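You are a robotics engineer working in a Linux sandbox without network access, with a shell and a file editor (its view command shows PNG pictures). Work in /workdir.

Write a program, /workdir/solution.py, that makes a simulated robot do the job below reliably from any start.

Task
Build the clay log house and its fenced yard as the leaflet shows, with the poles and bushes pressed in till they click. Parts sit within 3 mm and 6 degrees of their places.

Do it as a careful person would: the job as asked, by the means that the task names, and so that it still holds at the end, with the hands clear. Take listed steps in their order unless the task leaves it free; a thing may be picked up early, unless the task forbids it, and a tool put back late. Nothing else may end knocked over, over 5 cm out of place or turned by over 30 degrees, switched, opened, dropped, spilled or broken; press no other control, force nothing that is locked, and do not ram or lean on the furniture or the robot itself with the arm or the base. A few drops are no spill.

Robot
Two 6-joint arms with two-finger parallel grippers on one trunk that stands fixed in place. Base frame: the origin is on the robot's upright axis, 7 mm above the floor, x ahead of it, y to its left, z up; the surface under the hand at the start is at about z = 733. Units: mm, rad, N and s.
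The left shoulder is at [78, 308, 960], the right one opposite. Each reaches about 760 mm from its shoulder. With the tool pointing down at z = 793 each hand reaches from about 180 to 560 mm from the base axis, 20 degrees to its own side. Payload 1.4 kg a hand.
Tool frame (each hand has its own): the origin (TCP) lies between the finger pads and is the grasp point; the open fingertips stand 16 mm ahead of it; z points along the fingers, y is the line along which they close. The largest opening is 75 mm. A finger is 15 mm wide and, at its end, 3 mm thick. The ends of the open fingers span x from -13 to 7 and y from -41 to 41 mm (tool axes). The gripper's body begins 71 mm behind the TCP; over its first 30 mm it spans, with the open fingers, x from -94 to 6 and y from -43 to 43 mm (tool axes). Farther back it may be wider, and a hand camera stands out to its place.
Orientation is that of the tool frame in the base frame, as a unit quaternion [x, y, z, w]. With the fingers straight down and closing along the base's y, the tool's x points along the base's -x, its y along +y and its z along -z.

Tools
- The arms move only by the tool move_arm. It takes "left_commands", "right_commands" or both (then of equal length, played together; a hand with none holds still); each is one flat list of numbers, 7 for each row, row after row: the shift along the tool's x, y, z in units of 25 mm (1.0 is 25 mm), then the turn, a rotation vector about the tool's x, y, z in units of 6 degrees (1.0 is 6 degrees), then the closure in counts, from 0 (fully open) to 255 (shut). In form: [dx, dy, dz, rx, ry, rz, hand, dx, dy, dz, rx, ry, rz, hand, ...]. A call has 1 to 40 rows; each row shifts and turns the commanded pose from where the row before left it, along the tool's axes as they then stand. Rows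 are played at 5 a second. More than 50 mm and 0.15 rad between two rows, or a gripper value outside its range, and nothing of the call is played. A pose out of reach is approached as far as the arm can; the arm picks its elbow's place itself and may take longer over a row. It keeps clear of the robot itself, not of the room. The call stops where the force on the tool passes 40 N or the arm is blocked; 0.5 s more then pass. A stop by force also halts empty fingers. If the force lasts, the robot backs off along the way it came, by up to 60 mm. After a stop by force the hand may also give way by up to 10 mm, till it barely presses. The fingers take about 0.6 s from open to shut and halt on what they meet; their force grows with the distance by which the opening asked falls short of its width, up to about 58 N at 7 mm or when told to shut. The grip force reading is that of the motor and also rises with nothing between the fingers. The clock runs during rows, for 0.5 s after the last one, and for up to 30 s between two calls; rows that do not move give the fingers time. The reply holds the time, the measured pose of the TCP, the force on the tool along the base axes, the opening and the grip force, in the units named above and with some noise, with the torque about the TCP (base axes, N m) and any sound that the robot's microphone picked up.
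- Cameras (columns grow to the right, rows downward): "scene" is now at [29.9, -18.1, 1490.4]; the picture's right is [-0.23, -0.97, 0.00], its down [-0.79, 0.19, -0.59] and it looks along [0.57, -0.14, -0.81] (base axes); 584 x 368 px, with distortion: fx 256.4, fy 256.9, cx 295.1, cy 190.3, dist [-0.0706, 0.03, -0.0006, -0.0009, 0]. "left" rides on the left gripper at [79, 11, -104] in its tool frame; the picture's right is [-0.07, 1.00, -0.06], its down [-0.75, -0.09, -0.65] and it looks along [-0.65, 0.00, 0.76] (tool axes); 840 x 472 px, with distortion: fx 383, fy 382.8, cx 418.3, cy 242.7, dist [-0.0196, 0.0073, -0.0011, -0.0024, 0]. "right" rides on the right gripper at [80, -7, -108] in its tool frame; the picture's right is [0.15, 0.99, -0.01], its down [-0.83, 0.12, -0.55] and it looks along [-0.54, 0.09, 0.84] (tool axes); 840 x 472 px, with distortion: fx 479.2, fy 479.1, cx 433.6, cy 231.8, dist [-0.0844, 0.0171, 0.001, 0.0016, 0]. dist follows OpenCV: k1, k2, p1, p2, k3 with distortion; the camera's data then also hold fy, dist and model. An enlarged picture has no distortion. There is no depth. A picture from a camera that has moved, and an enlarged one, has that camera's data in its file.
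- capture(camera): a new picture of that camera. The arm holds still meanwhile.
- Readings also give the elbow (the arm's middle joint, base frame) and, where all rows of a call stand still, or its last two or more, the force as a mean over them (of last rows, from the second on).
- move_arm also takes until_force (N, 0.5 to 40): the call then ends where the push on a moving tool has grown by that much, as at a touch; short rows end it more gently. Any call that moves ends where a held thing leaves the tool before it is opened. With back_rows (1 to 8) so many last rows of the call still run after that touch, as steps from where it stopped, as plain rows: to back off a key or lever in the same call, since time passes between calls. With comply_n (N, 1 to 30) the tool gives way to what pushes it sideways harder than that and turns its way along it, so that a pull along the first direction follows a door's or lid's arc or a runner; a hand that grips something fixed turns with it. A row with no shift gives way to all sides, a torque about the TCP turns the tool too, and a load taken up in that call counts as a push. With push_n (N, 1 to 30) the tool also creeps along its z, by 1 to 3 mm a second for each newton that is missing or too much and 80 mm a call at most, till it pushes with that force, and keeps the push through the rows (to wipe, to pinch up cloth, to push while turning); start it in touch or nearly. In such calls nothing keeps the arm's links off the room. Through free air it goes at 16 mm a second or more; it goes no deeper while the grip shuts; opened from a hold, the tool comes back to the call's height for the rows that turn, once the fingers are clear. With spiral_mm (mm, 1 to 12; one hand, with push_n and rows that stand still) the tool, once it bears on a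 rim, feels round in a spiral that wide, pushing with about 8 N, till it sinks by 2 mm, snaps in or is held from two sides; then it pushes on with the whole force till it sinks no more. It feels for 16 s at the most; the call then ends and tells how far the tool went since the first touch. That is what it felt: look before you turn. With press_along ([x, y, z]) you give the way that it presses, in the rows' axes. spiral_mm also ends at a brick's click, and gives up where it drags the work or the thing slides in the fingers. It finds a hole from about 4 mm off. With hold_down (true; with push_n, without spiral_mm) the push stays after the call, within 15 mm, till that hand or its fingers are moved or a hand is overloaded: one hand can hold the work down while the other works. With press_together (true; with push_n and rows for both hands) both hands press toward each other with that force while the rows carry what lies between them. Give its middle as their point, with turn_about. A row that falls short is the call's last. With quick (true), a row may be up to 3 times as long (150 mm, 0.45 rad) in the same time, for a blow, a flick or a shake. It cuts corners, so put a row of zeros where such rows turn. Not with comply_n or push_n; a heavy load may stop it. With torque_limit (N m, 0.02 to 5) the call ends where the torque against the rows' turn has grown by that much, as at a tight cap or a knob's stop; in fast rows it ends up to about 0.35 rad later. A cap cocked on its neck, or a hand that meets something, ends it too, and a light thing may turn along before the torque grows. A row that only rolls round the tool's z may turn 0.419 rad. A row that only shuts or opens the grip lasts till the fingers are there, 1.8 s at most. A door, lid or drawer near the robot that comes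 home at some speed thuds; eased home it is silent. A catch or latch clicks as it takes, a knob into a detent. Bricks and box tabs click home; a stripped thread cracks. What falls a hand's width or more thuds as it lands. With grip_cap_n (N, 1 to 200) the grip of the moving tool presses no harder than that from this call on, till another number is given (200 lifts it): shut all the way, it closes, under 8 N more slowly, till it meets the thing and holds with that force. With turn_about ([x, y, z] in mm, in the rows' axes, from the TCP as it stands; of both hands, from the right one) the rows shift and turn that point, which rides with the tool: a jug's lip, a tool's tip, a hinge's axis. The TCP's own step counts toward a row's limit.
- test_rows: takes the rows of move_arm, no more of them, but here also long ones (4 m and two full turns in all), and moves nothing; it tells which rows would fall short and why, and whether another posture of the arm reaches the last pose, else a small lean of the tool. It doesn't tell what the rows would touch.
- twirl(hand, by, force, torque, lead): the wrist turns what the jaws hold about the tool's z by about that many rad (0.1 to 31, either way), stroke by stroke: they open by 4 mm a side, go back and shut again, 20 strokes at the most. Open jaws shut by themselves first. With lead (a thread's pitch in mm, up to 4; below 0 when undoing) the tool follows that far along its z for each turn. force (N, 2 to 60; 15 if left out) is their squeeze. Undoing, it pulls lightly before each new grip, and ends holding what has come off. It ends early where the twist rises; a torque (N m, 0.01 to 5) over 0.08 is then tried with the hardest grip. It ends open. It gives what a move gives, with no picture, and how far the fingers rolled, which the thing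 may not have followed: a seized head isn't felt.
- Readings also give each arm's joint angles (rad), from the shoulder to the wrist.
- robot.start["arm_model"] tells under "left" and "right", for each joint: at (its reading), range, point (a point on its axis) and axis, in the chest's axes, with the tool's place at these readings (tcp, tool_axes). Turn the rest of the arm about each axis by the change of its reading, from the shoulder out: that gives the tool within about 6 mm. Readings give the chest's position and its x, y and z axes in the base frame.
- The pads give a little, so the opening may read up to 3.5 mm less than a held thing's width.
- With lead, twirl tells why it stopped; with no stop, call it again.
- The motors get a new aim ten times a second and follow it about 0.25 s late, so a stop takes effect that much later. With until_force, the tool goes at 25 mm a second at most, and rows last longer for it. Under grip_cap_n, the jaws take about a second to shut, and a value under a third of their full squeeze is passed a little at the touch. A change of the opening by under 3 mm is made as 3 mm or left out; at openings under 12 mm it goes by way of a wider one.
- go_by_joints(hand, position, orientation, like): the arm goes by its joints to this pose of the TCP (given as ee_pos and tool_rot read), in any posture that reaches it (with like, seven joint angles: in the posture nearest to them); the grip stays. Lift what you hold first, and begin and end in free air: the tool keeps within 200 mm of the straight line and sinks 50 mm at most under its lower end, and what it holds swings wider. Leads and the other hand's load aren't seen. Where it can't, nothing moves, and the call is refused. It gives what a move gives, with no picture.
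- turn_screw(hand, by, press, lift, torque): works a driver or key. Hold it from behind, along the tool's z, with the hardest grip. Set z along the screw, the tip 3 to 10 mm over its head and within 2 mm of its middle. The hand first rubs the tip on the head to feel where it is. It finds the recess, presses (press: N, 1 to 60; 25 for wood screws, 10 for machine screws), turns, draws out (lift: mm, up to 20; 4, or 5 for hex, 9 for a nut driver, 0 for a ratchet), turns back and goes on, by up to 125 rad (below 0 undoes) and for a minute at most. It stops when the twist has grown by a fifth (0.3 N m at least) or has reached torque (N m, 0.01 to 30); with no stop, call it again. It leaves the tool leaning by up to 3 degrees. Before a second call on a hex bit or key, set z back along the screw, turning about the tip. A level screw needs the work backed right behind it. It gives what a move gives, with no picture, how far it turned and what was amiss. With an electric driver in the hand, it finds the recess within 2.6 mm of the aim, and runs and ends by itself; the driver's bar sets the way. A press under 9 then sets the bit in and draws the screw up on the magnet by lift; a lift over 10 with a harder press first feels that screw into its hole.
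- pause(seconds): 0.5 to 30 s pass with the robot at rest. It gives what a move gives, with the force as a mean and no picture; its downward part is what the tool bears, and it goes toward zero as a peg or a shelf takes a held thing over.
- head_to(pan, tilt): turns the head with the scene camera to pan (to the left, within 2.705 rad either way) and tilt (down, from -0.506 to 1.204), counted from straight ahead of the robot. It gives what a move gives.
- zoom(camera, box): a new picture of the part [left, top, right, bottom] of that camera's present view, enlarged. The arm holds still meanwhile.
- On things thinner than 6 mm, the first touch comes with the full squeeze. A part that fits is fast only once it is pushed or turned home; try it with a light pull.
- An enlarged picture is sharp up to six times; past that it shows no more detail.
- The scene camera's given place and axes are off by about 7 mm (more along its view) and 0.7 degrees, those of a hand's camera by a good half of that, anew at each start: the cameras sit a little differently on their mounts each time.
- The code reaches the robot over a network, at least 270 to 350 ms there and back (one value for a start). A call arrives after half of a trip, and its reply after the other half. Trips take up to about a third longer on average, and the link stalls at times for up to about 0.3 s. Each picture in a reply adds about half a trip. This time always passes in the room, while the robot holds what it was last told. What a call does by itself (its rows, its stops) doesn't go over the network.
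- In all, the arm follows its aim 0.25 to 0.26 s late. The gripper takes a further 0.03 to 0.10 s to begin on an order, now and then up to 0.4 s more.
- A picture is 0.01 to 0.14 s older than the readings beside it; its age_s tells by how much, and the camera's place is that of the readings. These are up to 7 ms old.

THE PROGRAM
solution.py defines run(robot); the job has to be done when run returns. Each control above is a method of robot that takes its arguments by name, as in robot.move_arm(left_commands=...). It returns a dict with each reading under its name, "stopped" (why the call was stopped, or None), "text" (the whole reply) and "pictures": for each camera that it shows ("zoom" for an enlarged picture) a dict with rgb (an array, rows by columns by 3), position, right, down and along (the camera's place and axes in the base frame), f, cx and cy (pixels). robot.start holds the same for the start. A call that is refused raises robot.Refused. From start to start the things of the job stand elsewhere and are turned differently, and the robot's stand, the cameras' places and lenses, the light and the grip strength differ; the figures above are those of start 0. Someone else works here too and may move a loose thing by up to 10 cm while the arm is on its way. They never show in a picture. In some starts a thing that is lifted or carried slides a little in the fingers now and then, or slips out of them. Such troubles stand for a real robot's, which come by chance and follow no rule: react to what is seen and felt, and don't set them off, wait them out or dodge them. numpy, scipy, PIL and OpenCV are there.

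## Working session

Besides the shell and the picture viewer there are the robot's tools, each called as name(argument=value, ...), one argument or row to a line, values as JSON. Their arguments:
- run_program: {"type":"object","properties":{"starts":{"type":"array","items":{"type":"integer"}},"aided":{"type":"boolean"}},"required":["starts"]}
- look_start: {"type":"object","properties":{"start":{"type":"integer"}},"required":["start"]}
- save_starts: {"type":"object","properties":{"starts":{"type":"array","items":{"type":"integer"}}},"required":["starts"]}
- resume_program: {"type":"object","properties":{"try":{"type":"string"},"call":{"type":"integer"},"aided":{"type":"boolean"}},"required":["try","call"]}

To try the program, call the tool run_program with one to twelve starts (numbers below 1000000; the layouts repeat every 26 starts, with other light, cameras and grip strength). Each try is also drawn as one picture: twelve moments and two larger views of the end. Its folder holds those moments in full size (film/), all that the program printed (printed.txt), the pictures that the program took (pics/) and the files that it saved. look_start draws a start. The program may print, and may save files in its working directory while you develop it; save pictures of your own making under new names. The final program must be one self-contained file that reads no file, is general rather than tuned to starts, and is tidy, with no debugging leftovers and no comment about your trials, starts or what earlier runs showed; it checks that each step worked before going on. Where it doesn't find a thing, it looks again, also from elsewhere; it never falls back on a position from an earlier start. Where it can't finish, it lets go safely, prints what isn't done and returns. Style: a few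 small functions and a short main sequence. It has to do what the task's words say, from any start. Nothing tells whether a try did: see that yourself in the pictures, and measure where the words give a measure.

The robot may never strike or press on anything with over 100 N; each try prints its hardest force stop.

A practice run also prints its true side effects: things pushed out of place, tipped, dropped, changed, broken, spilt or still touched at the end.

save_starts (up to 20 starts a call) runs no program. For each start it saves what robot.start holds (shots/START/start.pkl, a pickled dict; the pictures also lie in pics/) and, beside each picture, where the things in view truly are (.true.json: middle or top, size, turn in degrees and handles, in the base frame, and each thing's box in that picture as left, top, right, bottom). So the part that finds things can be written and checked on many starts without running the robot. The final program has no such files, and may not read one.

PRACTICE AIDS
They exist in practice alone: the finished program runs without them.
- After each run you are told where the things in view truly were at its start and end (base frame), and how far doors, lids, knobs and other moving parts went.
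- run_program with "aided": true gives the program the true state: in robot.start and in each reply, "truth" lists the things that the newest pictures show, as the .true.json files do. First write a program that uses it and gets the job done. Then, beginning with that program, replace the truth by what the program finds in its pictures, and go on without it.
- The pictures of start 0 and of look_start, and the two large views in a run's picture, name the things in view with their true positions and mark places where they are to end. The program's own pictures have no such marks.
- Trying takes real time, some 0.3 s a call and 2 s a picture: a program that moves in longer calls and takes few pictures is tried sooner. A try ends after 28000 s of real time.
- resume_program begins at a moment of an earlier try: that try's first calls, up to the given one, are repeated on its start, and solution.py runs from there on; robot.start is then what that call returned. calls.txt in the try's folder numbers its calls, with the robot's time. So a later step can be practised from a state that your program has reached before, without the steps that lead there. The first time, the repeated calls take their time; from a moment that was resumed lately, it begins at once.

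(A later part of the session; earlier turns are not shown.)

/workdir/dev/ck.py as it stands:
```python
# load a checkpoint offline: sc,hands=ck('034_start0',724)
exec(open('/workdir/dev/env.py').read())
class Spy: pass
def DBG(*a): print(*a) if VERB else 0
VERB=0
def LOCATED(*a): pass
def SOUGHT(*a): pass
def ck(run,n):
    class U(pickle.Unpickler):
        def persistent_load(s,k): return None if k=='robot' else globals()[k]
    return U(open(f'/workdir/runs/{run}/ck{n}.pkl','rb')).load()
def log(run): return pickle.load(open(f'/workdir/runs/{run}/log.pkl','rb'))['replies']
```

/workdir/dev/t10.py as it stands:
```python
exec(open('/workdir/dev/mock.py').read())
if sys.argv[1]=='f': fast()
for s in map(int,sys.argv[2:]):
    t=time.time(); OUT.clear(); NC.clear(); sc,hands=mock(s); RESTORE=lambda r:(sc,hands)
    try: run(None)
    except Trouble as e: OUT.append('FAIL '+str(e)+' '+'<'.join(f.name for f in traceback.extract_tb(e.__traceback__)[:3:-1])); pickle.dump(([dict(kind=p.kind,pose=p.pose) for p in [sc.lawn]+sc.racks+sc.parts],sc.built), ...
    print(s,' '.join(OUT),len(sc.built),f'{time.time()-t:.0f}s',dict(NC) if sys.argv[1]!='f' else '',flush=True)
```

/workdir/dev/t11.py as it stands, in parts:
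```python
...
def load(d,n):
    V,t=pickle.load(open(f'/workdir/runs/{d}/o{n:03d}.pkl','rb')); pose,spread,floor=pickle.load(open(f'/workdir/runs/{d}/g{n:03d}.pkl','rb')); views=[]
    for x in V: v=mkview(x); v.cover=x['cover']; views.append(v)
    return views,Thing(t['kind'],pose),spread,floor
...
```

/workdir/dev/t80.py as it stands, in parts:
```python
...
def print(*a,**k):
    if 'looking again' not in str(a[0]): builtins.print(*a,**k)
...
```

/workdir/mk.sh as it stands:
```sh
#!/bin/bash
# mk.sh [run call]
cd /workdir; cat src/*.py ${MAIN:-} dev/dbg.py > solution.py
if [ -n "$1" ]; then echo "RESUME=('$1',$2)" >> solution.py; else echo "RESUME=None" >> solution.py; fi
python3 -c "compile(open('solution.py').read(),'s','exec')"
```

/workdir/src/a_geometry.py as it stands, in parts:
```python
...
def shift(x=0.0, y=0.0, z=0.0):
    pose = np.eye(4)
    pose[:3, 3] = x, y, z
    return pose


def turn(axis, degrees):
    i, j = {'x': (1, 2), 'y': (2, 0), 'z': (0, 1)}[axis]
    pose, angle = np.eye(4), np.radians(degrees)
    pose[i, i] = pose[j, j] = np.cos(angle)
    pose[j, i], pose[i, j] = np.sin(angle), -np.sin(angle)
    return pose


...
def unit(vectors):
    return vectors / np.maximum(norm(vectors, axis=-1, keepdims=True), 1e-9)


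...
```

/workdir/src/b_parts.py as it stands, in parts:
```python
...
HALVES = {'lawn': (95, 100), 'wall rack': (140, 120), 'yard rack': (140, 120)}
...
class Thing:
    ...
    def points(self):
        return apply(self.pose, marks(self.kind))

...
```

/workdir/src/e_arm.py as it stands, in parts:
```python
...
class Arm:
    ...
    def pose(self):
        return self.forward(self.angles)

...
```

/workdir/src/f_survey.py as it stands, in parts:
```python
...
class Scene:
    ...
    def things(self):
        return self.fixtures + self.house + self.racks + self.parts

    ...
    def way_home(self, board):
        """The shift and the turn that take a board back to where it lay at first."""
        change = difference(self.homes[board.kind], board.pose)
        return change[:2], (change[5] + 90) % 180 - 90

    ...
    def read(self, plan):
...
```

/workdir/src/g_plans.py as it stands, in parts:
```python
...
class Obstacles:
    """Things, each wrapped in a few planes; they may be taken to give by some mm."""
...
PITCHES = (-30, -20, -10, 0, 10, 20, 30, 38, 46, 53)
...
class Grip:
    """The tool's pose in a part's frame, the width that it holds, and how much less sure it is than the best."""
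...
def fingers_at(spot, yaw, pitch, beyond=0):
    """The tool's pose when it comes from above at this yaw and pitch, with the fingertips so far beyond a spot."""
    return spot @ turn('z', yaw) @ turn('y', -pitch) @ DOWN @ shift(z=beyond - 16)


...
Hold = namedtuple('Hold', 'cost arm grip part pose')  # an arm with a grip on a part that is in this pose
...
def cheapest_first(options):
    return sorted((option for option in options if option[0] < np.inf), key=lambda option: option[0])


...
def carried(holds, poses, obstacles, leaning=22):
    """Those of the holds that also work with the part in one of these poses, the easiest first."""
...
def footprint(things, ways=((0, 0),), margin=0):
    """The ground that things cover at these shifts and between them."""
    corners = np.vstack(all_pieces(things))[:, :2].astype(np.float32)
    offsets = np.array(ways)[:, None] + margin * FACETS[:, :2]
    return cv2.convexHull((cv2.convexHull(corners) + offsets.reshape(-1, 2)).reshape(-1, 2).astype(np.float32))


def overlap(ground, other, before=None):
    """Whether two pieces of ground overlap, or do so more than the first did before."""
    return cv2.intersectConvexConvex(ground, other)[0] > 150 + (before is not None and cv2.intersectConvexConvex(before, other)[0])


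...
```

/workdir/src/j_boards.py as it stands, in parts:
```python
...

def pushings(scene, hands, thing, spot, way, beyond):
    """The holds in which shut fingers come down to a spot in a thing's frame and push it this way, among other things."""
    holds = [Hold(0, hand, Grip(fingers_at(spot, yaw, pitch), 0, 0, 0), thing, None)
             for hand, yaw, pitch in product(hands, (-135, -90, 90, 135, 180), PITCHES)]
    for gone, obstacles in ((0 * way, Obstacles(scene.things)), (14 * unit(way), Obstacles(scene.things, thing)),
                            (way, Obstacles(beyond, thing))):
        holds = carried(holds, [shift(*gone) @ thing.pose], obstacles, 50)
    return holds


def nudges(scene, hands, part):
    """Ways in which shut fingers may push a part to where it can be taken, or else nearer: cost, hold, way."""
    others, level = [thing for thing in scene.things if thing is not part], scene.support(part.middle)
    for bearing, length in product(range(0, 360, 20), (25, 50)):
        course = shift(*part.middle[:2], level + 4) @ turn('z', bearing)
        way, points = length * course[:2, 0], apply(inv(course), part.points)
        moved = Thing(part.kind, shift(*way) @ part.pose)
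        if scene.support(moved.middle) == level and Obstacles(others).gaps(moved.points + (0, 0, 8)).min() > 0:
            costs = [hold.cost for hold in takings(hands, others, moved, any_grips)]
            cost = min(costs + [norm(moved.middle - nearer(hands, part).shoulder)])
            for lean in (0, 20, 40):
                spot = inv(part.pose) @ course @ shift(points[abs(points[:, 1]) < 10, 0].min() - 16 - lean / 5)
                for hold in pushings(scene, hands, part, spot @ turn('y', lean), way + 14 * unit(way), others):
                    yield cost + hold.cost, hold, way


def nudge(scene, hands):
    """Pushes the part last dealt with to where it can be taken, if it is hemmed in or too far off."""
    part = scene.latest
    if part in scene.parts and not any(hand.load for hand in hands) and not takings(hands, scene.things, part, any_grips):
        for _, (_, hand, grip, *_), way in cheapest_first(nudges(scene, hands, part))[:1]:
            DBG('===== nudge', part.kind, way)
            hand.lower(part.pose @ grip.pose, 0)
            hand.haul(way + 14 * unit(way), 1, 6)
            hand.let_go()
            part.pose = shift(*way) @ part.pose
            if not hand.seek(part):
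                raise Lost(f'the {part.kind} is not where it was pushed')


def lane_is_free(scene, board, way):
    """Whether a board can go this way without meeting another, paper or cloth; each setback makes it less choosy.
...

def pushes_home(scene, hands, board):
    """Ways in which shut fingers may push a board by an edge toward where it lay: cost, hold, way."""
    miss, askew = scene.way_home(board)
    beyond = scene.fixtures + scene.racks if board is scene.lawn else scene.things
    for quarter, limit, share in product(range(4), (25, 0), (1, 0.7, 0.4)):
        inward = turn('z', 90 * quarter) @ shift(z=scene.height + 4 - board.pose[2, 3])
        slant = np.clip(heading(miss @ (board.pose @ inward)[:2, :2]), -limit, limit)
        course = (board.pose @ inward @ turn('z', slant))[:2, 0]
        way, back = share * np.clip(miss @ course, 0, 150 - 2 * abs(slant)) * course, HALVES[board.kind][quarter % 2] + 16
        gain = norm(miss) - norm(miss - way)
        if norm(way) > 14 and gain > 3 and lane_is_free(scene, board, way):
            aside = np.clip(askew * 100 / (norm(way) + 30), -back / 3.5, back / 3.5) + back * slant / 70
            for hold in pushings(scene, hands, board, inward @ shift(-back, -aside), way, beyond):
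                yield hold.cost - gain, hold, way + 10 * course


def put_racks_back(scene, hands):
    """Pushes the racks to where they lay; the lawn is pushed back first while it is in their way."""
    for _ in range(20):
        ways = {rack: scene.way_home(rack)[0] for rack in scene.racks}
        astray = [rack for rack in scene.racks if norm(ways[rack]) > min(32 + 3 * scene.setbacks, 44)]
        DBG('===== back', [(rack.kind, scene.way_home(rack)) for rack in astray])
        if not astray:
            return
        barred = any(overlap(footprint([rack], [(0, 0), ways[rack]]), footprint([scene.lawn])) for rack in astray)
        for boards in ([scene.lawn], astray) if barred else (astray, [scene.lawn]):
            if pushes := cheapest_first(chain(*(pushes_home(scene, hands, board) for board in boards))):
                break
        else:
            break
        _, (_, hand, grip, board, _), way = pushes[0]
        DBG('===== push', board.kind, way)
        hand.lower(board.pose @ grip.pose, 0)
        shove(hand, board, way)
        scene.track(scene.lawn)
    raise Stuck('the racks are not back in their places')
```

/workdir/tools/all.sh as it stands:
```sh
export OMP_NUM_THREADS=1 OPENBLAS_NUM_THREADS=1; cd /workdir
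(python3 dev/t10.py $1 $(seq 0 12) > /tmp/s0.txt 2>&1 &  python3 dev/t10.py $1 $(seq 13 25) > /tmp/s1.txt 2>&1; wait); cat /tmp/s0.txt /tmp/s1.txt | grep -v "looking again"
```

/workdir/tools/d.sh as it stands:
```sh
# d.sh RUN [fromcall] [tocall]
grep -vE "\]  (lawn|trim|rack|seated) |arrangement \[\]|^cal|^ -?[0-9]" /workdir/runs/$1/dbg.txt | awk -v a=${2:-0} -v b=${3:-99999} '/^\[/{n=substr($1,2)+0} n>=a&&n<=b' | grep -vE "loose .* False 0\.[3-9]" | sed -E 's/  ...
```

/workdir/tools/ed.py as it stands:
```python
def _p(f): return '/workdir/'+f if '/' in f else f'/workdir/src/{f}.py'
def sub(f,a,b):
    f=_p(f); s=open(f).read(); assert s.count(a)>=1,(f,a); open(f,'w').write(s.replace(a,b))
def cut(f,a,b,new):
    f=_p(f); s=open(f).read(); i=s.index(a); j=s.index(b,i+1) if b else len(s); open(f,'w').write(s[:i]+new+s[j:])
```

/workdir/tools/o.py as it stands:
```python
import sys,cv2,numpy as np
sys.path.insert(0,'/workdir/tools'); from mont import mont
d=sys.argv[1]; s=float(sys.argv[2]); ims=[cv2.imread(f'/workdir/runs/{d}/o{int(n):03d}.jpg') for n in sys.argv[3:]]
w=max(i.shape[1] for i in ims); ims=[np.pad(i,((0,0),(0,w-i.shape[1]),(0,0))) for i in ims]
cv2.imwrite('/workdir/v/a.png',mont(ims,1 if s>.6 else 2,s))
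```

resume_program(
  try="051_start22",
  call=230,
)

```text
start 22: the program ran to its end; ended at 1600 s after 919 calls; force stops 0; side effects: none; picture: runs/056_start22/film.png
truly, at the start (base frame, mm): log house lawn middle [479.0, -147.0, 785.0], turned -103.0 degrees; lower side wall middle [441.0, 223.0, 769.0], turned 74.0 degrees; lower side wall middle [403.0, 92.0, 769.0], turned 74.0 degrees; doorway wall middle [692.0, 171.0, 764.0], turned -96.0 degrees; plain end wall middle [458.0, 76.0, 769.0], turned 74.0 degrees; window wall middle [553.0, 190.0, 764.0], turned 73.0 degrees; window wall middle [514.0, 60.0, 764.0], turned 74.0 degrees; log gable middle [608.0, 174.0, 783.0], turned 74.0 degrees; log gable middle [565.0, 28.0, 783.0], turned 74.0 degrees; plank door middle [389.0, -578.0, 768.0], turned 77.0 degrees; ridge beam middle [346.0, -534.0, 763.0], turned 74.0 degrees; roof half middle [488.0, -401.0, 789.0], turned 78.0 degrees; roof half middle [496.0, -551.0, 784.0], turned -5.0 degrees; long fence middle [442.0, -392.0, 771.0], turned 74.0 degrees; long fence middle [414.0, -493.0, 771.0], turned 74.0 degrees; short fence middle [395.0, -361.0, 771.0], turned 74.0 degrees
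truly, at the end (base frame, mm): log house lawn middle [477.0, -138.0, 785.0], turned -101.0 degrees; lower side wall middle [521.0, -104.0, 782.0], turned -11.0 degrees; lower side wall middle [506.0, -186.0, 782.0], turned -11.0 degrees; doorway wall middle [481.0, -139.0, 782.0], turned 79.0 degrees; window wall middle [506.0, -186.0, 813.0], turned -11.0 degrees; log gable middle [481.0, -139.0, 831.0], turned 79.0 degrees; plank door middle [481.0, -139.0, 773.0], turned -101.0 degrees; roof half middle [487.0, -140.0, 852.0], turned -101.0 degrees; roof half middle [537.0, -149.0, 852.0], turned 79.0 degrees; long fence middle [449.0, -217.0, 776.0], turned 169.0 degrees; long fence middle [479.0, -55.0, 776.0], turned -11.0 degrees; short fence middle [400.0, -80.0, 776.0], turned -100.0 degrees; short fence middle [384.0, -165.0, 776.0], turned 79.0 degrees; corner pole middle [544.0, -234.0, 790.0], turned -61.0 degrees; corner pole middle [574.0, -73.0, 790.0], turned -56.0 degrees; rose bush middle [422.0, -171.0, 771.0], turned -40.0 degrees
no bush is in sight; looking again
the racks are not back in their places; looking again
the racks are not back in their places; looking again
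the racks are not back in their places; looking again
the racks are not back in their places; looking again
the racks are not back in their places; looking again
the racks are not back in their places; looking again
the racks are not back in their places; looking again
the racks are not back in their places; looking again
The racks are not back in their places.
real s 2373 cpu 181
```

```bash
cd /workdir && W=170 tools/d.sh 056_start22 0 262; echo ...; W=170 tools/d.sh 056_start22 | grep -A24 "no bush is in" | grep -vE "landed|probed|pushed"; W=170 tools/d.sh 056_start22 | grep -E "= back|= push|hauled|ckpt" | sed -n '19,60p' | cut -c1-150
```

```text
ckpt 230
ckpt 230
[230] ===== doorway wall
[235] located #1 doorway wall 0.76 [1.3 1.9 -2.8 0.1 -0.5 0.3] 0.78 0.78 0.78 0.78 
[241] gripped [2.6 -0.3 3.1 -0 -0.7 -0.1] 9.9
[242] fetched doorway wall left 9.24
[248] located #2 doorway wall 0.74 [1.1 -0.3 0.2 -0.4 3.9 -0.1] 0.75 0.75 0.75 0.75 
[252] landed [-0.7 -0.5 0.3 -0.3 0.4 0 ] [0.1, 0.6, 4.8]
[253] probed [0.9 0.2 32.9 0.4 -0.3 0 ] [2.5, -2.7, 9.3]
[256] landed [0.2 -0.4 -5.2 0.2 0.1 0.2] [-0.9, 1.4, 1.2]
[258] pushed 5 [-0.7 -0.5 -0.3 -0.2 -0.1 0.1] [0.3, 0.6, 6.8] []
...
[509] TROUBLE Lost('no bush is in sight') next_move < <lambda> < fetch < place_part | 
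ckpt 509
[524] loose bush False 0.04 [442.3 -525.2 763 ]
[524] loose bush True 0.07 [261.7 6.2 766.3]
[524] surveyed; missing ['bush'] wall [380 -13.9]
[536] loose bush True 0.12 [476.2 220.3 764.5]
[544] loose bush True 0.3 [677.4 -480.5 766.9]
[546] sought #26 bush 0 [679.1 -497.4 752.7 0 51 0 ] 
[547] sought #27 bush 0 [679.1 -497.4 752.7 0 51 0 ] 
[552] loose bush True 0.45 [141.9 -489.5 763 ]
[557] sought #28 bush 0.6 [130.7 -486.6 750.2 20.4 46.8 -9.7] 
[562] located #29 bush 0.6 [-2.4 -1.1 2.1 -0.7 0.3 -0 ] 0.45 0.51 
[566] gripped [-0.2 0.5 -1.1 0.2 -0.1 -0 ] 21.3
[567] fetched bush right 2.61
[571] located #30 bush 0.6 [1.2 0.1 -0.6 -0.3 0 -0 ] 0.49 
[583] SEAT bush 
ckpt 583
[583] ===== pole
[588] located #31 pole 0.54 [3.1 -0.9 -2.8 -0.4 -0.2 6.6] 0.46 0.57 0.53 0.57 
[592] gripped [-0.6 -0.6 0.4 0.2 0.3 -0.1] 11.0
[593] fetched pole right 0.48
ckpt 862
ckpt 896
[896] ===== back [('wall rack', (array([60.14, -75.8 ]), np.float64(3.0)))]
[896] ===== push wall rack [86.6 -29.8]
[905] hauled [86.6 -29.8] [86.3 -30.1 1.2 -0.3 -0.2 -0.2] [-0.4, -0.4, 0.2]
[913] ===== back [('wall rack', (array([-17.62, -47.55]), np.float64(3.500000000000014)))]
[913] ===== push lawn [1.6 -110 ]
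[925] hauled [1.6 -110 ] [-4.9 -112.1 3.7 -0.3 0.8 -0.7] [2.5, 11.4, 3.4]
[932] ===== back [('wall rack', (array([-17.62, -47.55]), np.float64(3.500000000000014)))]
[932] ===== push wall rack [21.9 -21.6]
[941] hauled [21.9 -21.6] [26.7 -26.8 2.3 -1.4 -1.4 -0.2] [-1.4, 0.6, 0.5]
[948] ===== back [('wall rack', (array([-46.33, -34.54]), np.float64(2.500000000000014)))]
[948] ===== push lawn [68.6 72.3]
[959] hauled [68.6 72.3] [61.8 67.2 0.9 -1.3 0.5 0.9] [-9.3, -10.8, 1.1]
[966] ===== back [('wall rack', (array([-46.33, -34.54]), np.float64(2.500000000000014)))]
[966] ===== push lawn [13 -109.2]
[975] hauled [13 -109.2] [6.4 -107.2 2.5 0.8 0.8 -1 ] [-2.8, 12.2, 2.2]
[982] ===== back [('wall rack', (array([-46.33, -34.54]), np.float64(2.500000000000014)))]
[982] ===== push lawn [52.7 68.1]
[990] hauled [52.7 68.1] [51.4 66.8 2.5 -0.4 -0.1 0.4] [-6.8, -7.9, 0.9]
[997] ===== back [('wall rack', (array([-46.33, -34.54]), np.float64(2.500000000000014)))]
[997] ===== push lawn [14.7 -87.9]
[1008] hauled [14.7 -87.9] [11.5 -88 -1.1 -1.2 -0.2 0.4] [-2.8, 10.0, 0.5]
[1016] ===== back [('wall rack', (array([-46.33, -34.54]), np.float64(2.500000000000014)))]
[1016] ===== push lawn [34.7 53.8]
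[1026] hauled [34.7 53.8] [36.8 60.5 4.8 1.8 -1.2 0.2] [-5.7, -8.4, 1.5]
[1033] ===== back [('wall rack', (array([-46.33, -34.54]), np.float64(2.500000000000014)))]
[1033] ===== push lawn [74.5 -44.7]
[1043] hauled [74.5 -44.7] [72.6 -47.5 2.5 -0.3 0.3 -0.5] [-10.9, 2.2, 4.1]
[1050] ===== back [('wall rack', (array([-46.33, -34.54]), np.float64(2.500000000000014)))]
ckpt 1050
[1064] ===== back [('wall rack', (array([-46.4 , -34.69]), np.float64(2.5)))]
ckpt 1064
[1078] ===== back [('wall rack', (array([-46.4 , -34.68]), np.float64(2.5)))]
ckpt 1078
[1092] ===== back [('wall rack', (array([-46.4 , -34.69]), np.float64(2.5)))]
ckpt 1092
[1106] ===== back [('wall rack', (array([-46.4 , -34.67]), np.float64(2.5)))]
ckpt 1106
[1120] ===== back [('wall rack', (array([-46.4 , -34.69]), np.float64(2.5)))]
ckpt 1120
[1134] ===== back [('wall rack', (array([-46.4 , -34.69]), np.float64(2.5)))]
```

```bash
cd /workdir && python3 - <<'E'
exec(open('tools/ed.py').read())
cut('j_boards','def pushings(','def nudges(','''def pushings(scene, hands, thing, edge, way, beyond):
    """The holds in which shut fingers come down behind a point of a thing's edge and push it this way, among other things."""
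    holds = [Hold(lean / 4, hand, Grip(fingers_at(edge @ shift(-16 - lean / 5) @ turn('y', lean), yaw, pitch), 0, 0, 0), thing, None)
             for hand, lean, yaw, pitch in product(hands, (0, 20, 35), (-135, -90, 90, 135, 180), PITCHES)]
    for gone, obstacles in ((0 * way, Obstacles(scene.things)), (14 * unit(way), Obstacles(scene.things, thing)),
                            (way, Obstacles(beyond, thing))):
        holds = carried(holds, [shift(*gone) @ thing.pose], obstacles, 50)
    return holds


''')
cut('j_boards','''            for lean in (0, 20, 40):''','def nudge(','''            edge = inv(part.pose) @ course @ shift(points[abs(points[:, 1]) < 10, 0].min())
            for hold in pushings(scene, hands, part, edge, way + 14 * unit(way), others):
                yield cost + hold.cost, hold, way


''')
cut('j_boards','def pushes_home(','def put_racks_back(','''def pushes_home(scene, hands, board):
    """Ways in which shut fingers may push a board by an edge toward where it lay: cost, hold, way."""
    miss, askew = scene.way_home(board)
    beyond = scene.fixtures + scene.racks if board is scene.lawn else scene.things
    for quarter, share in product(range(4), (1, 0.7, 0.4)):
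        inward, half = turn('z', 90 * quarter), HALVES[board.kind][quarter % 2]
        course = (board.pose @ inward)[:2, 0]
        way = share * np.clip(miss @ course, 0, 150) * course
        if norm(way) > 14 and lane_is_free(scene, board, way):
            aside = np.clip(askew * 100 / (norm(way) + 30), -half / 3, half / 3)
            edge = inward @ shift(-half, -aside, scene.height + 4 - board.pose[2, 3])
            for hold in pushings(scene, hands, board, edge, way, beyond):
                yield hold.cost - norm(way), hold, way + 8 * course


''')
cut('j_boards','''        barred = any(''','''        _, (_, hand, grip, board, _), way = pushes[0]''','''        barred, near = (any(overlap(footprint([rack], [(0, 0), ways[rack]], margin), footprint([scene.lawn])) for rack in astray)
                        for margin in (0, 70))
        choices = (cheapest_first(chain(*(pushes_home(scene, hands, board) for board in boards)))
                   for boards in ([scene.lawn] * barred, astray, [scene.lawn] * near))
        if not (pushes := next(filter(None, choices), None)):
            break
''')
E
export OMP_NUM_THREADS=1 OPENBLAS_NUM_THREADS=1; (python3 dev/t80.py runs/056_* runs/051_*  > /tmp/a0.txt 2>&1 & python3 dev/t80.py runs/050_* > /tmp/a1.txt 2>&1; wait); cat /tmp/a0.txt /tmp/a1.txt | grep -E "056|SHOV|TROUB|False|lawn|Error" | sed 's/push://g' | cut -c1-250; python3 - <<'E'
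exec(open('/workdir/dev/ck.py').read())
sc,hands=ck('056_start22',896); sc.lawn.pose=sc.homes['lawn']
seen=set()
for c,h,w in cheapest_first(pushes_home(sc,hands,sc.racks[0])):
    if tuple(w) not in seen: seen.add(tuple(w)); print(round(c),h.arm.name,w.round(),(h.part.pose@h.grip.pose)[:3,1:3].T.round(2).tolist())
E
```

```text
056_start22 [[-46, -35], [1, -2]] wall[-17,-52] True [(27, 12), (2, 0)] 1s
056_start22  wall[-17,-52] True [(22, 7), (2, 0)] 1s
051_start104 [[0, 0], [47, -64]] yard[57,-2] lawn[-9,-20] lawn[-15,-32] yard[-11,-51] yard[-28,5] yard[-22,4] True [(0, 0), (25, 7)] 4s
051_start104  yard[57,-2] lawn[-18,-40] yard[-6,-47] True [(0, 0), (26, 9)] 3s
051_start107 [[0, 0], [182, 113]] yard[0,53] SHOVED:lawn54 yard[12,70] SHOVED:lawn66 yard[155,-29] yard[72,13] True [(0, 0), (24, -14)] 5s
051_start107  yard[0,53] SHOVED:lawn42 yard[5,64] SHOVED:lawn66 yard[156,-23] SHOVED:lawn3 lawn[5,60] yard[54,-17] yard[9,55] yard[67,-8] True [(0, 0), (15, 7)] 7s
051_start108 [[134, 74], [0, 0]] wall[2,63] SHOVED:lawn51 wall[98,-21] wall[25,-5] wall[37,-3] wall[31,-2] TROUBLE  wall[6,62] SHOVED:lawn6 True [(25, 1), (0, 0)] 9s
051_start108  wall[2,63] SHOVED:lawn42 wall[146,-18] TROUBLE  TROUBLE  wall[11,48] SHOVED:lawn18 True [(22, 16), (0, 0)] 6s
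051_start115 [[0, 0], [91, 186]] yard[-15,66] SHOVED:lawn63 yard[-2,56] SHOVED:lawn48 yard[-1,62] SHOVED:lawn36 yard[128,29] True [(0, 0), (14, -1)] 6s
051_start115  yard[-15,66] SHOVED:lawn54 yard[-7,53] SHOVED:lawn51 yard[63,5] SHOVED:lawn6 TROUBLE  yard[0,63] SHOVED:lawn69 yard[92,-8] True [(0, 0), (35, 9)] 9s
051_start24 [[0, 0], [111, 137]] yard[-23,71] SHOVED:lawn57 yard[-7,67] SHOVED:lawn48 yard[129,13] True [(0, 0), (10, -8)] 4s
051_start24  yard[-23,71] SHOVED:lawn48 yard[-12,56] SHOVED:lawn51 yard[147,23] True [(0, 0), (7, 16)] 4s
051_start25  wall[78,18] yard[46,-4] lawn[13,82] yard[5,33] yard[44,-10] True [(19, 3), (22, 0)] 6s
050_start81 [[33, 2], [155, 89]] yard[0,70] SHOVED:lawn78 yard[110,-21] wall[31,19] lawn[0,58] yard[13,64] yard[89,-21] True [(23, -11), (28, 8)] 6s
050_start81  yard[0,70] SHOVED:lawn66 yard[157,-14] wall[31,19] yard[22,-4] yard[15,58] SHOVED:lawn24 yard[53,-5] True [(27, 1), (15, 3)] 6s
050_start82 [[118, 83], [0, 2]] wall[0,65] SHOVED:lawn54 wall[123,-22] TROUBLE  wall[10,50] SHOVED:lawn12 True [(13, 0), (2, 0)] 4s
050_start82  wall[0,65] SHOVED:lawn42 wall[132,-11] SHOVED:lawn3 TROUBLE  TROUBLE  wall[8,44] SHOVED:lawn15 True [(23, 14), (2, 0)] 6s
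050_start89 [[1, 1], [92, 182]] yard[-13,66] SHOVED:lawn51 yard[0,57] SHOVED:lawn48 yard[0,63] SHOVED:lawn42 yard[125,26] True [(1, 0), (18, 0)] 4s
050_start89  yard[-13,66] SHOVED:lawn48 yard[-5,53] SHOVED:lawn45 yard[-3,61] SHOVED:lawn60 yard[149,-4] True [(1, 0), (25, 25)] 5s
-82 left [ 85. -29.] [[0.95, -0.33, 0.0], [-0.06, -0.16, -0.98]]
-57 left [ 62. -21.] [[0.95, -0.33, 0.0], [-0.06, -0.16, -0.98]]
-33 left [ 38. -13.] [[0.95, -0.33, 0.0], [-0.06, -0.16, -0.98]]
-22 left [-20. -57.] [[0.27, 0.77, 0.57], [0.35, 0.48, -0.81]]
-7 left [-14. -42.] [[0.27, 0.77, 0.57], [0.35, 0.48, -0.81]]
9 left [ -9. -27.] [[0.27, 0.77, 0.57], [0.35, 0.48, -0.81]]
```

```bash
cd /workdir && for s in 20 21 107; do echo "== $s"; W=160 tools/d.sh 051_start$s | grep -B4 -A4 "TROUBLE" | grep -vE "ckpt|loose"; done; grep -c TROUBLE runs/051*/dbg.txt | paste -sd' '
```

```text
== 20
[512] located #37 bush 0.6 [10.9 -9.8 9.1 -42.9 -85.3 0 ] 0.36 0.46 
[520] gripped [0.8 0.9 0.6 -0 -0 0.2] 21.8
[521] fetched bush right 7.83
[525] located #38 bush 0.6 [1.6 2.4 4.2 19.7 -4.7 -0 ] 0.45 
[526] TROUBLE Trouble('the bush has slid too far in the fingers') measure < insert < _dropping < place_part | 
[543] surveyed; missing [] wall [592 2.7]
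[543] fetched bush right 10.45
[557] located #39 bush 0.6 [-2.4 0.7 -2.8 -11.5 -0.3 -0 ] 0.51 0.30 
--
[768] pushed 10 [-1 -0.8 0.4 -0.1 0.2 -0.1] [0.2, 0.5, 9.5] []
[774] located #59 gable 0.18 [-0.7 0.4 -0.9 -3.1 -0.7 0.1] 0.19 0.13 0.07 0.31 
[776] located #60 gable 0.13 [-0.7 0.4 -0.7 -0.7 -0.8 -0.6] 0.13 0.12 0.07 0.08 0.21 
[780] located #61 gable 0.1 [2.5 0.8 5.3 -1 -0.1 0.3] 0.10 0.11 0.07 0.06 0.12 0.10 
[780] TROUBLE Lost('the gable is not made out') sight < release < _release < place_part | 
[786] sought #62 gable 0.65 [549.8 18 756.2 76.3 -57.4 -57.3] 
[801] surveyed; missing [] wall [592 2.7]
[807] located #63 gable 0.65 [-1.8 -0.5 -0.6 0.2 0.3 0.1] 0.65 0.65 0.65 0.65 
== 21
[245] ===== door
[252] located #10 door 0.36 [5.4 -7.8 -2.2 0.2 1.2 1.9] 0.23 0.38 0.35 0.34 
[259] gripped [5.8 1.3 14.5 0.1 -1.5 0.1] 0.0
[259] TROUBLE Lost('the fingers miss the door') grasp < take < fetch < place_part | 
[268] sought #11 door 0.43 [572.5 -316.8 748.1 -6.2 -3.8 104.5] 
[283] surveyed; missing [] wall [626 3.7]
[287] located #12 door 0.67 [1.8 1.2 1.3 -1 -0.9 3 ] 0.68 0.67 0.68 0.68 
--
[418] located #24 short fence 0.57 [0.9 -4.4 -2.8 0.5 0.1 -0.1] 0.25 0.58 0.59 0.58 
[421] gripped [-0.4 -0.3 -0.3 0.1 -0 -0 ] 5.5
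[422] fetched short fence right 0.2
[428] located #25 short fence 0.67 [0.9 -0 -3.2 -0.2 -0.2 0.4] 0.68 0.32 0.68 0.42 
[431] TROUBLE Trouble('stopped (right hand): the held thing left the tool; the commanded pose is now the measured one') heed < jump < stroke < insert < _droppin
[442] sought #26 short fence 0.41 [267.2 -55.4 765 5.4 -14.6 109.7] 
[457] surveyed; missing [] wall [626 3.7]
[463] located #27 short fence 0.52 [2.2 -2.2 -2.6 -2.2 -0.5 -0.2] 0.50 0.50 0.53 0.53 
--
[916] ===== roof half
[921] located #70 roof half 0.35 [-0.4 -9.1 -2.7 3.5 0.3 4 ] 0.22 0.29 0.18 0.38 
[921] located #71 roof half 0.08 [0.9 0.4 -3.3 1.1 2.3 3.3] 0.06 0.09 0.07 0.04 
[928] gripped [-0.7 1.5 -4.5 -0 0.5 0.2] 11.2
[929] TROUBLE Trouble('stopped in row 7 (right hand): the held thing left the tool; the commanded pose is now the measured one') heed < play < slide < lift < ta
[939] sought #72 roof half 0.47 [639.8 -302.6 740.5 4.9 3 32.6] 
[954] surveyed; missing [] wall [626 3.7]
[958] located #73 roof half 0.47 [2.6 0.9 7 -0.3 1.8 -0.6] 0.16 0.37 0.50 0.53 
== 107
[82] ===== aside bush
[87] located #3 bush 0.6 [0.4 -4.7 -3.8 -29.3 -7.8 0 ] 0.31 0.45 
[93] located #4 bush 0.6 [-7.3 -7.7 5.1 -0.9 0.8 0 ] 0.42 0.52 
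[99] gripped [0.6 -0.2 3.5 -0 -0 -0.3] 0.0
[99] TROUBLE Lost('the fingers miss the bush') grasp < take < fetch < clear_lanes < bring_near | 
[108] sought #5 bush 0.52 [333.1 -162.5 742.5 -41.1 78.3 37.8] 
[123] surveyed; missing [] wall [682 6.4]
[123] arrangement [('yard rack', array([-190, -110])), ('lawn', array([-171., -145.]))]
--
[153] gripped [0.2 -0.1 -2 -0 0 -0.1] 22.8
[164] ===== drag yard rack [-190 -110] right long fence [-190 -110.]
[169] located #8 long fence 0.52 [1.9 -2.3 -2 0.2 -1.2 -0.8] 0.35 0.53 0.37 0.52 
[176] gripped [2.5 3.4 23.3 1.7 -0.9 -0.2] 0.0
[176] TROUBLE Lost('the fingers miss the long fence') grasp < drag < bring_near | 
[185] sought #9 long fence 0.72 [579.2 -178.5 742 -0.6 0.4 -91.3] 
[200] surveyed; missing [] wall [682 6.4]
[200] arrangement [('yard rack', array([-190, -110])), ('lawn', array([-171., -145.]))]
runs/051_start104/dbg.txt:0 runs/051_start107/dbg.txt:2 runs/051_start108/dbg.txt:0 runs/051_start115/dbg.txt:0 runs/051_start117/dbg.txt:0 runs/051_start118/dbg.txt:1 runs/051_start20/dbg.txt:2 runs/051_start21/dbg.txt:3 runs/051_start22/dbg.txt:8 runs/051_start23/dbg.txt:8 runs/051_start24/dbg.txt:0 runs/051_start25/dbg.txt:0
```

```bash
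cd /workdir && cat dev/t58.py | head -20; W=160 tools/d.sh 051_start20 740 770; python3 dev/t58.py 051_start20 764 773; echo; python3 dev/t58.py 051_start107 168 177; echo;  python3 dev/t58.py 051_start21 251 260; python3 - <<'E'
import pickle,numpy as np
np.set_printoptions(precision=1,suppress=True)
for r,n in (('107',8),('107',9),('21',10),('21',11),('21',12)):
    v,t=pickle.load(open(f'runs/051_start{r}/o{n:03d}.pkl','rb')); print(r,n,t['pose'][:3,3])
E
```

```text
exec(open('/workdir/dev/ck.py').read())
run,a,b=sys.argv[1],int(sys.argv[2]),int(sys.argv[3]); L=log(run); off=int(sys.argv[4]) if sys.argv[4:] else 0
for i in range(a-1-off,b-off):
    n,kw,r=L[i]
    if n=='zoom': print(i+1+off,n,kw['camera']); continue
    h=kw.get('hand') or ('left' if 'left_commands' in kw else 'right')
    rows=np.reshape(kw.get(h+'_commands',[]),(-1,7))
    print(i+1+off,n,h,len(rows),(rows[:,:3].sum(0)*25).round(1),rows[-1:,6],'pos',r[h+'_ee_pos'],'F',r[h+'_wrist_force'],'w',r[h+'_grip_width'],r['stopped'] or '',[l for l in r['text'].split('\n') if 'heard' in l] or '')
[745] located #57 gable 0.7 [3.5 4.3 -3.7 0.6 -1.4 0.3] 0.34 0.73 0.35 0.73 
[751] gripped [-2.3 -1.2 -1.4 -0.4 0.4 0 ] 9.8
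[752] fetched gable left 0.77
[757] located #58 gable 0.63 [-1.1 -0.4 -0.1 -0.1 1 -0.2] 0.63 0.63 0.63 0.64 
[761] landed [-2.6 0.4 6.9 0.2 1.3 0.1] [1.6, -1.5, 9.5]
[762] probed [1.8 -1.4 11.7 -0.7 -1.2 0.2] [-5.0, 3.4, 5.2]
[765] landed [0.3 -2 -1.2 -0.6 0.6 -0.2] [-2.0, 0.0, 0.2]
[766] probed [-1.2 0.3 1.4 0.3 -0.4 -0.2] [-2.4, 1.8, 7.7]
[767] pushed 5 [-0.4 -0.9 1.3 -0 -0 -0.3] [-2.7, 1.9, 5.5] []
[768] pushed 10 [-1 -0.8 0.4 -0.1 0.2 -0.1] [0.2, 0.5, 9.5] []
764 go_by_joints left 0 [0. 0. 0.] [] pos [444.5, -8.0, 903.4] F [2.7, -1.4, -1.5] w 9.8  
765 move_arm left 11 [18.   0.3 47.1] [255.] pos [449.8, -9.6, 869.6] F [-2.0, 0.0, 0.2] w 9.8  
766 move_arm left 2 [ 23.5 -13.5  17.6] [255.] pos [448.0, -9.1, 866.2] F [-2.4, 1.8, 7.7] w 9.8  
767 move_arm left 2 [-5.5  1.  -1.7] [255.] pos [447.4, -10.4, 866.0] F [-2.7, 1.9, 5.5] w 9.8  
768 move_arm left 3 [15.  -7.9 12.3] [255.] pos [447.4, -10.0, 865.1] F [0.2, 0.5, 9.5] w 9.8  
769 move_arm left 2 [-31.2  16.7 -33.2] [255.] pos [447.7, -10.8, 867.5] F [-3.2, 2.1, 0.0] w 9.8  
770 move_arm left 1 [0. 0. 0.] [174.] pos [448.1, -10.4, 867.8] F [1.2, -0.2, 0.4] w 23.8  
771 move_arm left 6 [-23.    6.5 -55.5] [174.] pos [447.7, -8.7, 911.0] F [0.7, -1.0, -2.2] w 23.8  
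772 move_arm left 1 [0. 0. 0.] [0.] pos [447.8, -9.2, 912.5] F [1.7, -1.4, -0.4] w 75.0  
773 zoom left

168 go_by_joints right 0 [0. 0. 0.] [] pos [591.0, -192.7, 829.2] F [1.1, -0.2, 0.9] w 75.0  
169 zoom right
170 move_arm right 4 [15.5  6.2 24.2] [179.] pos [584.9, -193.6, 798.5] F [3.4, 0.5, 1.2] w 22.2  
171 move_arm right 3 [14.1  2.3 26.8] [179.] pos [588.5, -193.1, 792.1] F [-1.1, -1.3, 6.4] w 21.9  
172 move_arm right 1 [ 8.3  6.8 13.6] [179.] pos [587.9, -192.5, 790.5] F [-3.1, -1.3, 12.1] w 21.9  
173 move_arm right 1 [ 1.7 -0.   0.3] [179.] pos [587.5, -191.6, 790.1] F [-9.3, -1.3, 10.7] w 21.9  
174 move_arm right 1 [-0.6  0.2  0.4] [179.] pos [587.6, -191.2, 790.3] F [-2.6, -1.4, 12.0] w 21.9  
175 move_arm right 2 [-24.7 -11.6 -36.5] [179.] pos [587.2, -190.7, 793.8] F [-4.3, 0.1, 1.7] w 22.2  
176 move_arm right 1 [ 0. -0.  0.] [255.] pos [588.7, -191.0, 795.1] F [-3.1, -0.5, 0.0] w 0.0  
177 move_arm right 1 [-2.5 -1.4 -4. ] [255.] pos [588.8, -191.4, 794.6] F [-0.8, 1.2, 1.1] w 0.0  

251 go_by_joints right 0 [0. 0. 0.] [] pos [586.7, -298.9, 842.0] F [5.8, 0.2, 0.7] w 74.9  
252 zoom right
253 move_arm right 4 [-3.  -8.5 19.8] [180.] pos [580.3, -306.1, 811.1] F [5.6, 1.1, -0.4] w 22.1  
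254 move_arm right 3 [13.2 -6.2 38.5] [180.] pos [586.5, -304.3, 799.4] F [0.4, 0.5, 6.4] w 22.1  
255 move_arm right 1 [-0.  -3.1  6.3] [180.] pos [585.9, -306.0, 798.5] F [-4.3, 0.4, 8.5] w 22.1  
256 move_arm right 1 [ 2.6 -3.1  6.6] [180.] pos [585.8, -306.2, 798.2] F [-0.4, 0.7, 9.2] w 22.1  
257 move_arm right 1 [ 0.8 -1.   2.1] [180.] pos [586.0, -306.4, 797.7] F [0.3, -0.1, 11.4] w 22.1  
258 move_arm right 1 [-11.2  13.  -32. ] [180.] pos [586.0, -305.0, 800.7] F [-8.6, 0.0, 0.7] w 22.1  
259 move_arm right 1 [0. 0. 0.] [255.] pos [588.0, -304.3, 802.2] F [-2.9, 0.5, 0.6] w 0.0  
260 move_arm right 1 [ 0.2  3.  -4.4] [255.] pos [587.9, -303.5, 802.8] F [-0.4, -0.7, 0.9] w 0.0  
107 8 [ 576.  -177.7  744.5]
107 9 [ 579.2 -178.5  742. ]
21 10 [ 566.7 -314.3  753.6]
21 11 [ 572.5 -316.8  748.1]
21 12 [ 570.8 -315.4  749.2]
```

```bash
cd /workdir && python3 tools/o.py 051_start20 0.8 58 59 62
```

```text
(no output)
```

View /workdir/v/a.png

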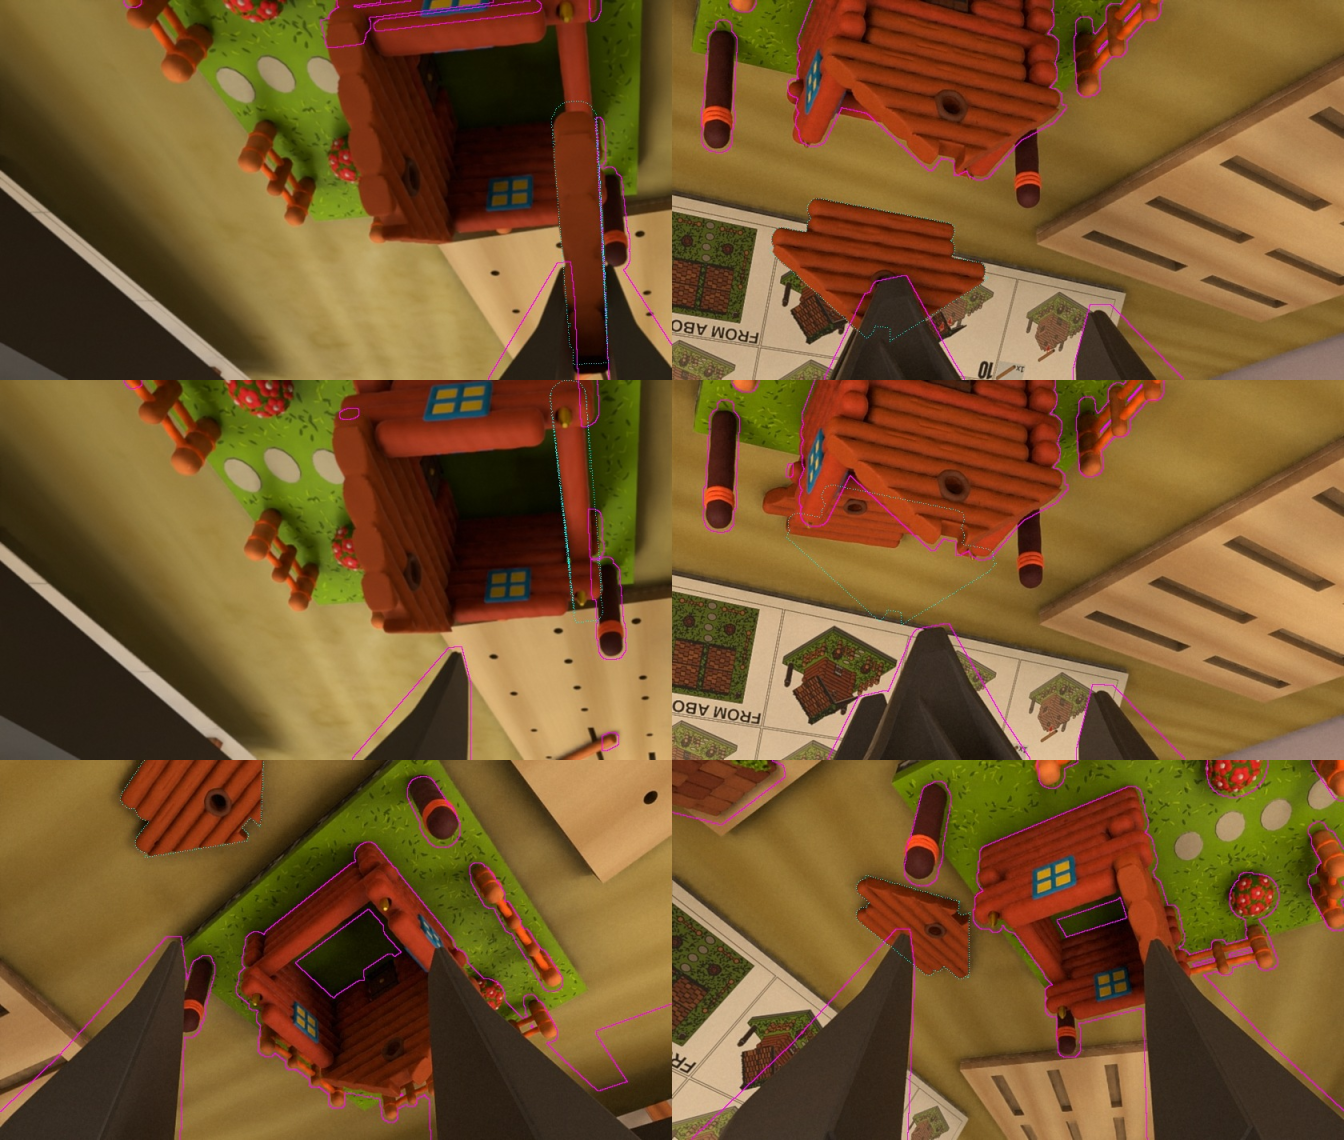

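```bash
cd /workdir && bash tools/all.sh f | cut -c1-220; ./mk.sh
```

```text
0 lay:doorw[315,390] yard/lon[-50,60] lawn/dow[-131,102] lay:roof[300,240] lay:roof[480,195] push:yard[61,-3] push:lawn[-17,-76] push:yard[-3,-64] 20 14s 
1 lawn/dow[-167,-58] lay:roof[405,-525] lay:bush[516,-60] yard/sho[-80,0] lay:bush[255,-306] lay:bush[405,-216] push:yard[87,8] 20 21s 
2 lay:roof[345,-510] lay:beam[285,-300] yard/sho[0,-40] lay:bush[412,-349] lawn/dow[-195,-37] wall/low[-110,0] lay:roof[525,-75] push:lawn[9,70] push:wall[117,7] push:yard[13,44] 20 17s 
3 lay:roof[465,-495] lay:bush[263,180] lay:bush[306,225] yard/lon[-180,-110] lawn/dow[-171,-149] lay:bush[261,180] push:yard[67,-2] TROUBLE the racks are not back in their places push:yard[1,54] push:yard[2,69] push:yard
4 lay:beam[270,255] lay:bush[336,-420] lay:bush[411,-420] wall/gab[-120,-80] lawn/dow[-107,-83] lawn/dow[-59,-46] lay:bush[397,-424] lay:roof[480,390] push:wall[1,65] push:wall[126,-2] 20 19s 
5 lawn/dow[-154,40] lay:lower[270,420] wall/pla[-60,20] lay:roof[390,-555] lay:bush[321,-405] lay:bush[330,-216] lay:roof[525,-270] push:wall[66,4] 20 28s 
6 lay:roof[450,-495] lay:roof[285,-390] lay:bush[292,-214] yard/sho[-50,-30] lawn/dow[-165,-90] wall/low[-60,-20] lay:bush[445,-307] lay:bush[300,-201] push:lawn[22,124] push:wall[69,5] push:yard[58,1] 20 36s 
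7 wall/low[-110,20] lawn/dow[-149,68] lay:roof[540,-135] yard/lon[-20,0] lay:bush[349,-382] lay:bush[255,-171] push:wall[114,13] push:lawn[-8,-52] push:wall[4,-40] 20 20s 
8 lawn/dow[-85,-3] lawn/dow[-85,-3] lawn/dow[-47,-1] wall/low[-180,0] lay:roof[315,-510] lay:bush[315,-186] push:wall[146,-59] push:wall[28,69] 20 15s 
9 lawn/dow[-100,15] lawn/dow[-52,7] lay:lower[510,60] wall/pla[-130,0] lay:bush[270,-248] lay:bush[265,-232] push:wall[125,-39] push:wall[14,44] 20 23s 
10 lay:roof[300,225] lawn/dow[-172,34] lay:roof[420,-540] lay:bush[246,-375] lay:bush[255,-308] wall/gab[-80,0] lay:bush[274,-397] push:wall[87,6] 20 18s 
11 lay:roof[465,-420] lay:bush[259,292] lay:bush[274,352] yard/sho[-120,-120] lay:roof[480,-450] yard/doo[20,-60] lawn/dow[-126,-243] lay:bush[246,285] push:yard[-16,65] push:yard[-16,63] push:yard[145,37] 20 21s 
12 lawn/dow[-204,-76] wall/pla[-70,0] lay:roof[540,-195] push:wall[75,-12] 20 12s 
13 lawn/dow[-90,49] lawn/dow[-90,49] lawn/dow[-20,11] wall/doo[-140,60] push:wall[134,-82] 20 15s 
14 lawn/dow[-66,14] lawn/dow[-66,14] lawn/dow[-66,14] lay:beam[270,-330] lay:bush[411,-555] wall/low[-120,0] lay:roof[495,330] push:wall[127,-7] 20 15s 
15 lawn/dow[-68,-31] lawn/dow[-68,-31] lawn/dow[-18,-8] lay:bush[321,-270] yard/sho[-50,0] lay:bush[330,-186] push:yard[57,6] 20 18s 
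16 lawn/dow[-67,-10] lawn/dow[-67,-10] lawn/dow[-22,-3] lay:bush[247,-169] lay:bush[246,-240] wall/gab[-100,0] lay:bush[280,-337] lay:roof[510,405] push:wall[106,11] 20 44s 
17 lawn/dow[-75,1] lawn/dow[-75,1] lay:bush[246,-165] wall/pla[-70,0] lay:roof[345,390] lay:bush[262,-244] push:wall[77,8] 20 17s 
18 lawn/dow[-191,-56] lay:doorw[315,510] wall/low[-90,0] lay:bush[300,-263] lay:roof[525,-225] push:wall[97,3] 20 14s 
19 lawn/dow[-70,-20] lawn/dow[-70,-20] lay:roof[525,-510] lay:beam[345,-330] lay:bush[306,-225] yard/pol[-80,0] push:yard[85,15] 20 13s 
20 lay:bush[306,-225] lawn/dow[-60,-17] lawn/dow[-48,-13] lay:bush[300,-216] 20 14s 
21 lay:beam[285,-300] lawn/dow[-164,-171] wall/low[-20,-20] lay:bush[330,-246] lay:beam[285,-300] lay:roof[510,-165] 20 16s 
22 wall/pla[-60,60] lawn/dow[-128,115] lay:roof[510,-240] lay:bush[250,-322] push:wall[79,-22] TROUBLE the racks are not back in their places push:wall[-13,-47] 20 23s 
23 lawn/dow[-86,21] lawn/dow[-83,20] lay:roof[315,375] lay:bush[246,-270] 20 14s 
24 lay:beam[510,-390] lay:bush[255,-231] yard/sho[-140,-80] lay:beam[525,-450] yard/doo[30,-70] lay:bush[261,255] lawn/dow[-111,-208] push:yard[-14,51] push:yard[-18,65] push:yard[149,42] 20 18s 
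25 lay:roof[345,-510] lay:bush[246,-360] yard/lon[-50,-30] lay:bush[382,-349] lawn/dow[-115,-83] wall/low[-80,0] push:wall[85,15] push:yard[54,-4] push:lawn[1,93] push:yard[3,42] 20 18s 
```

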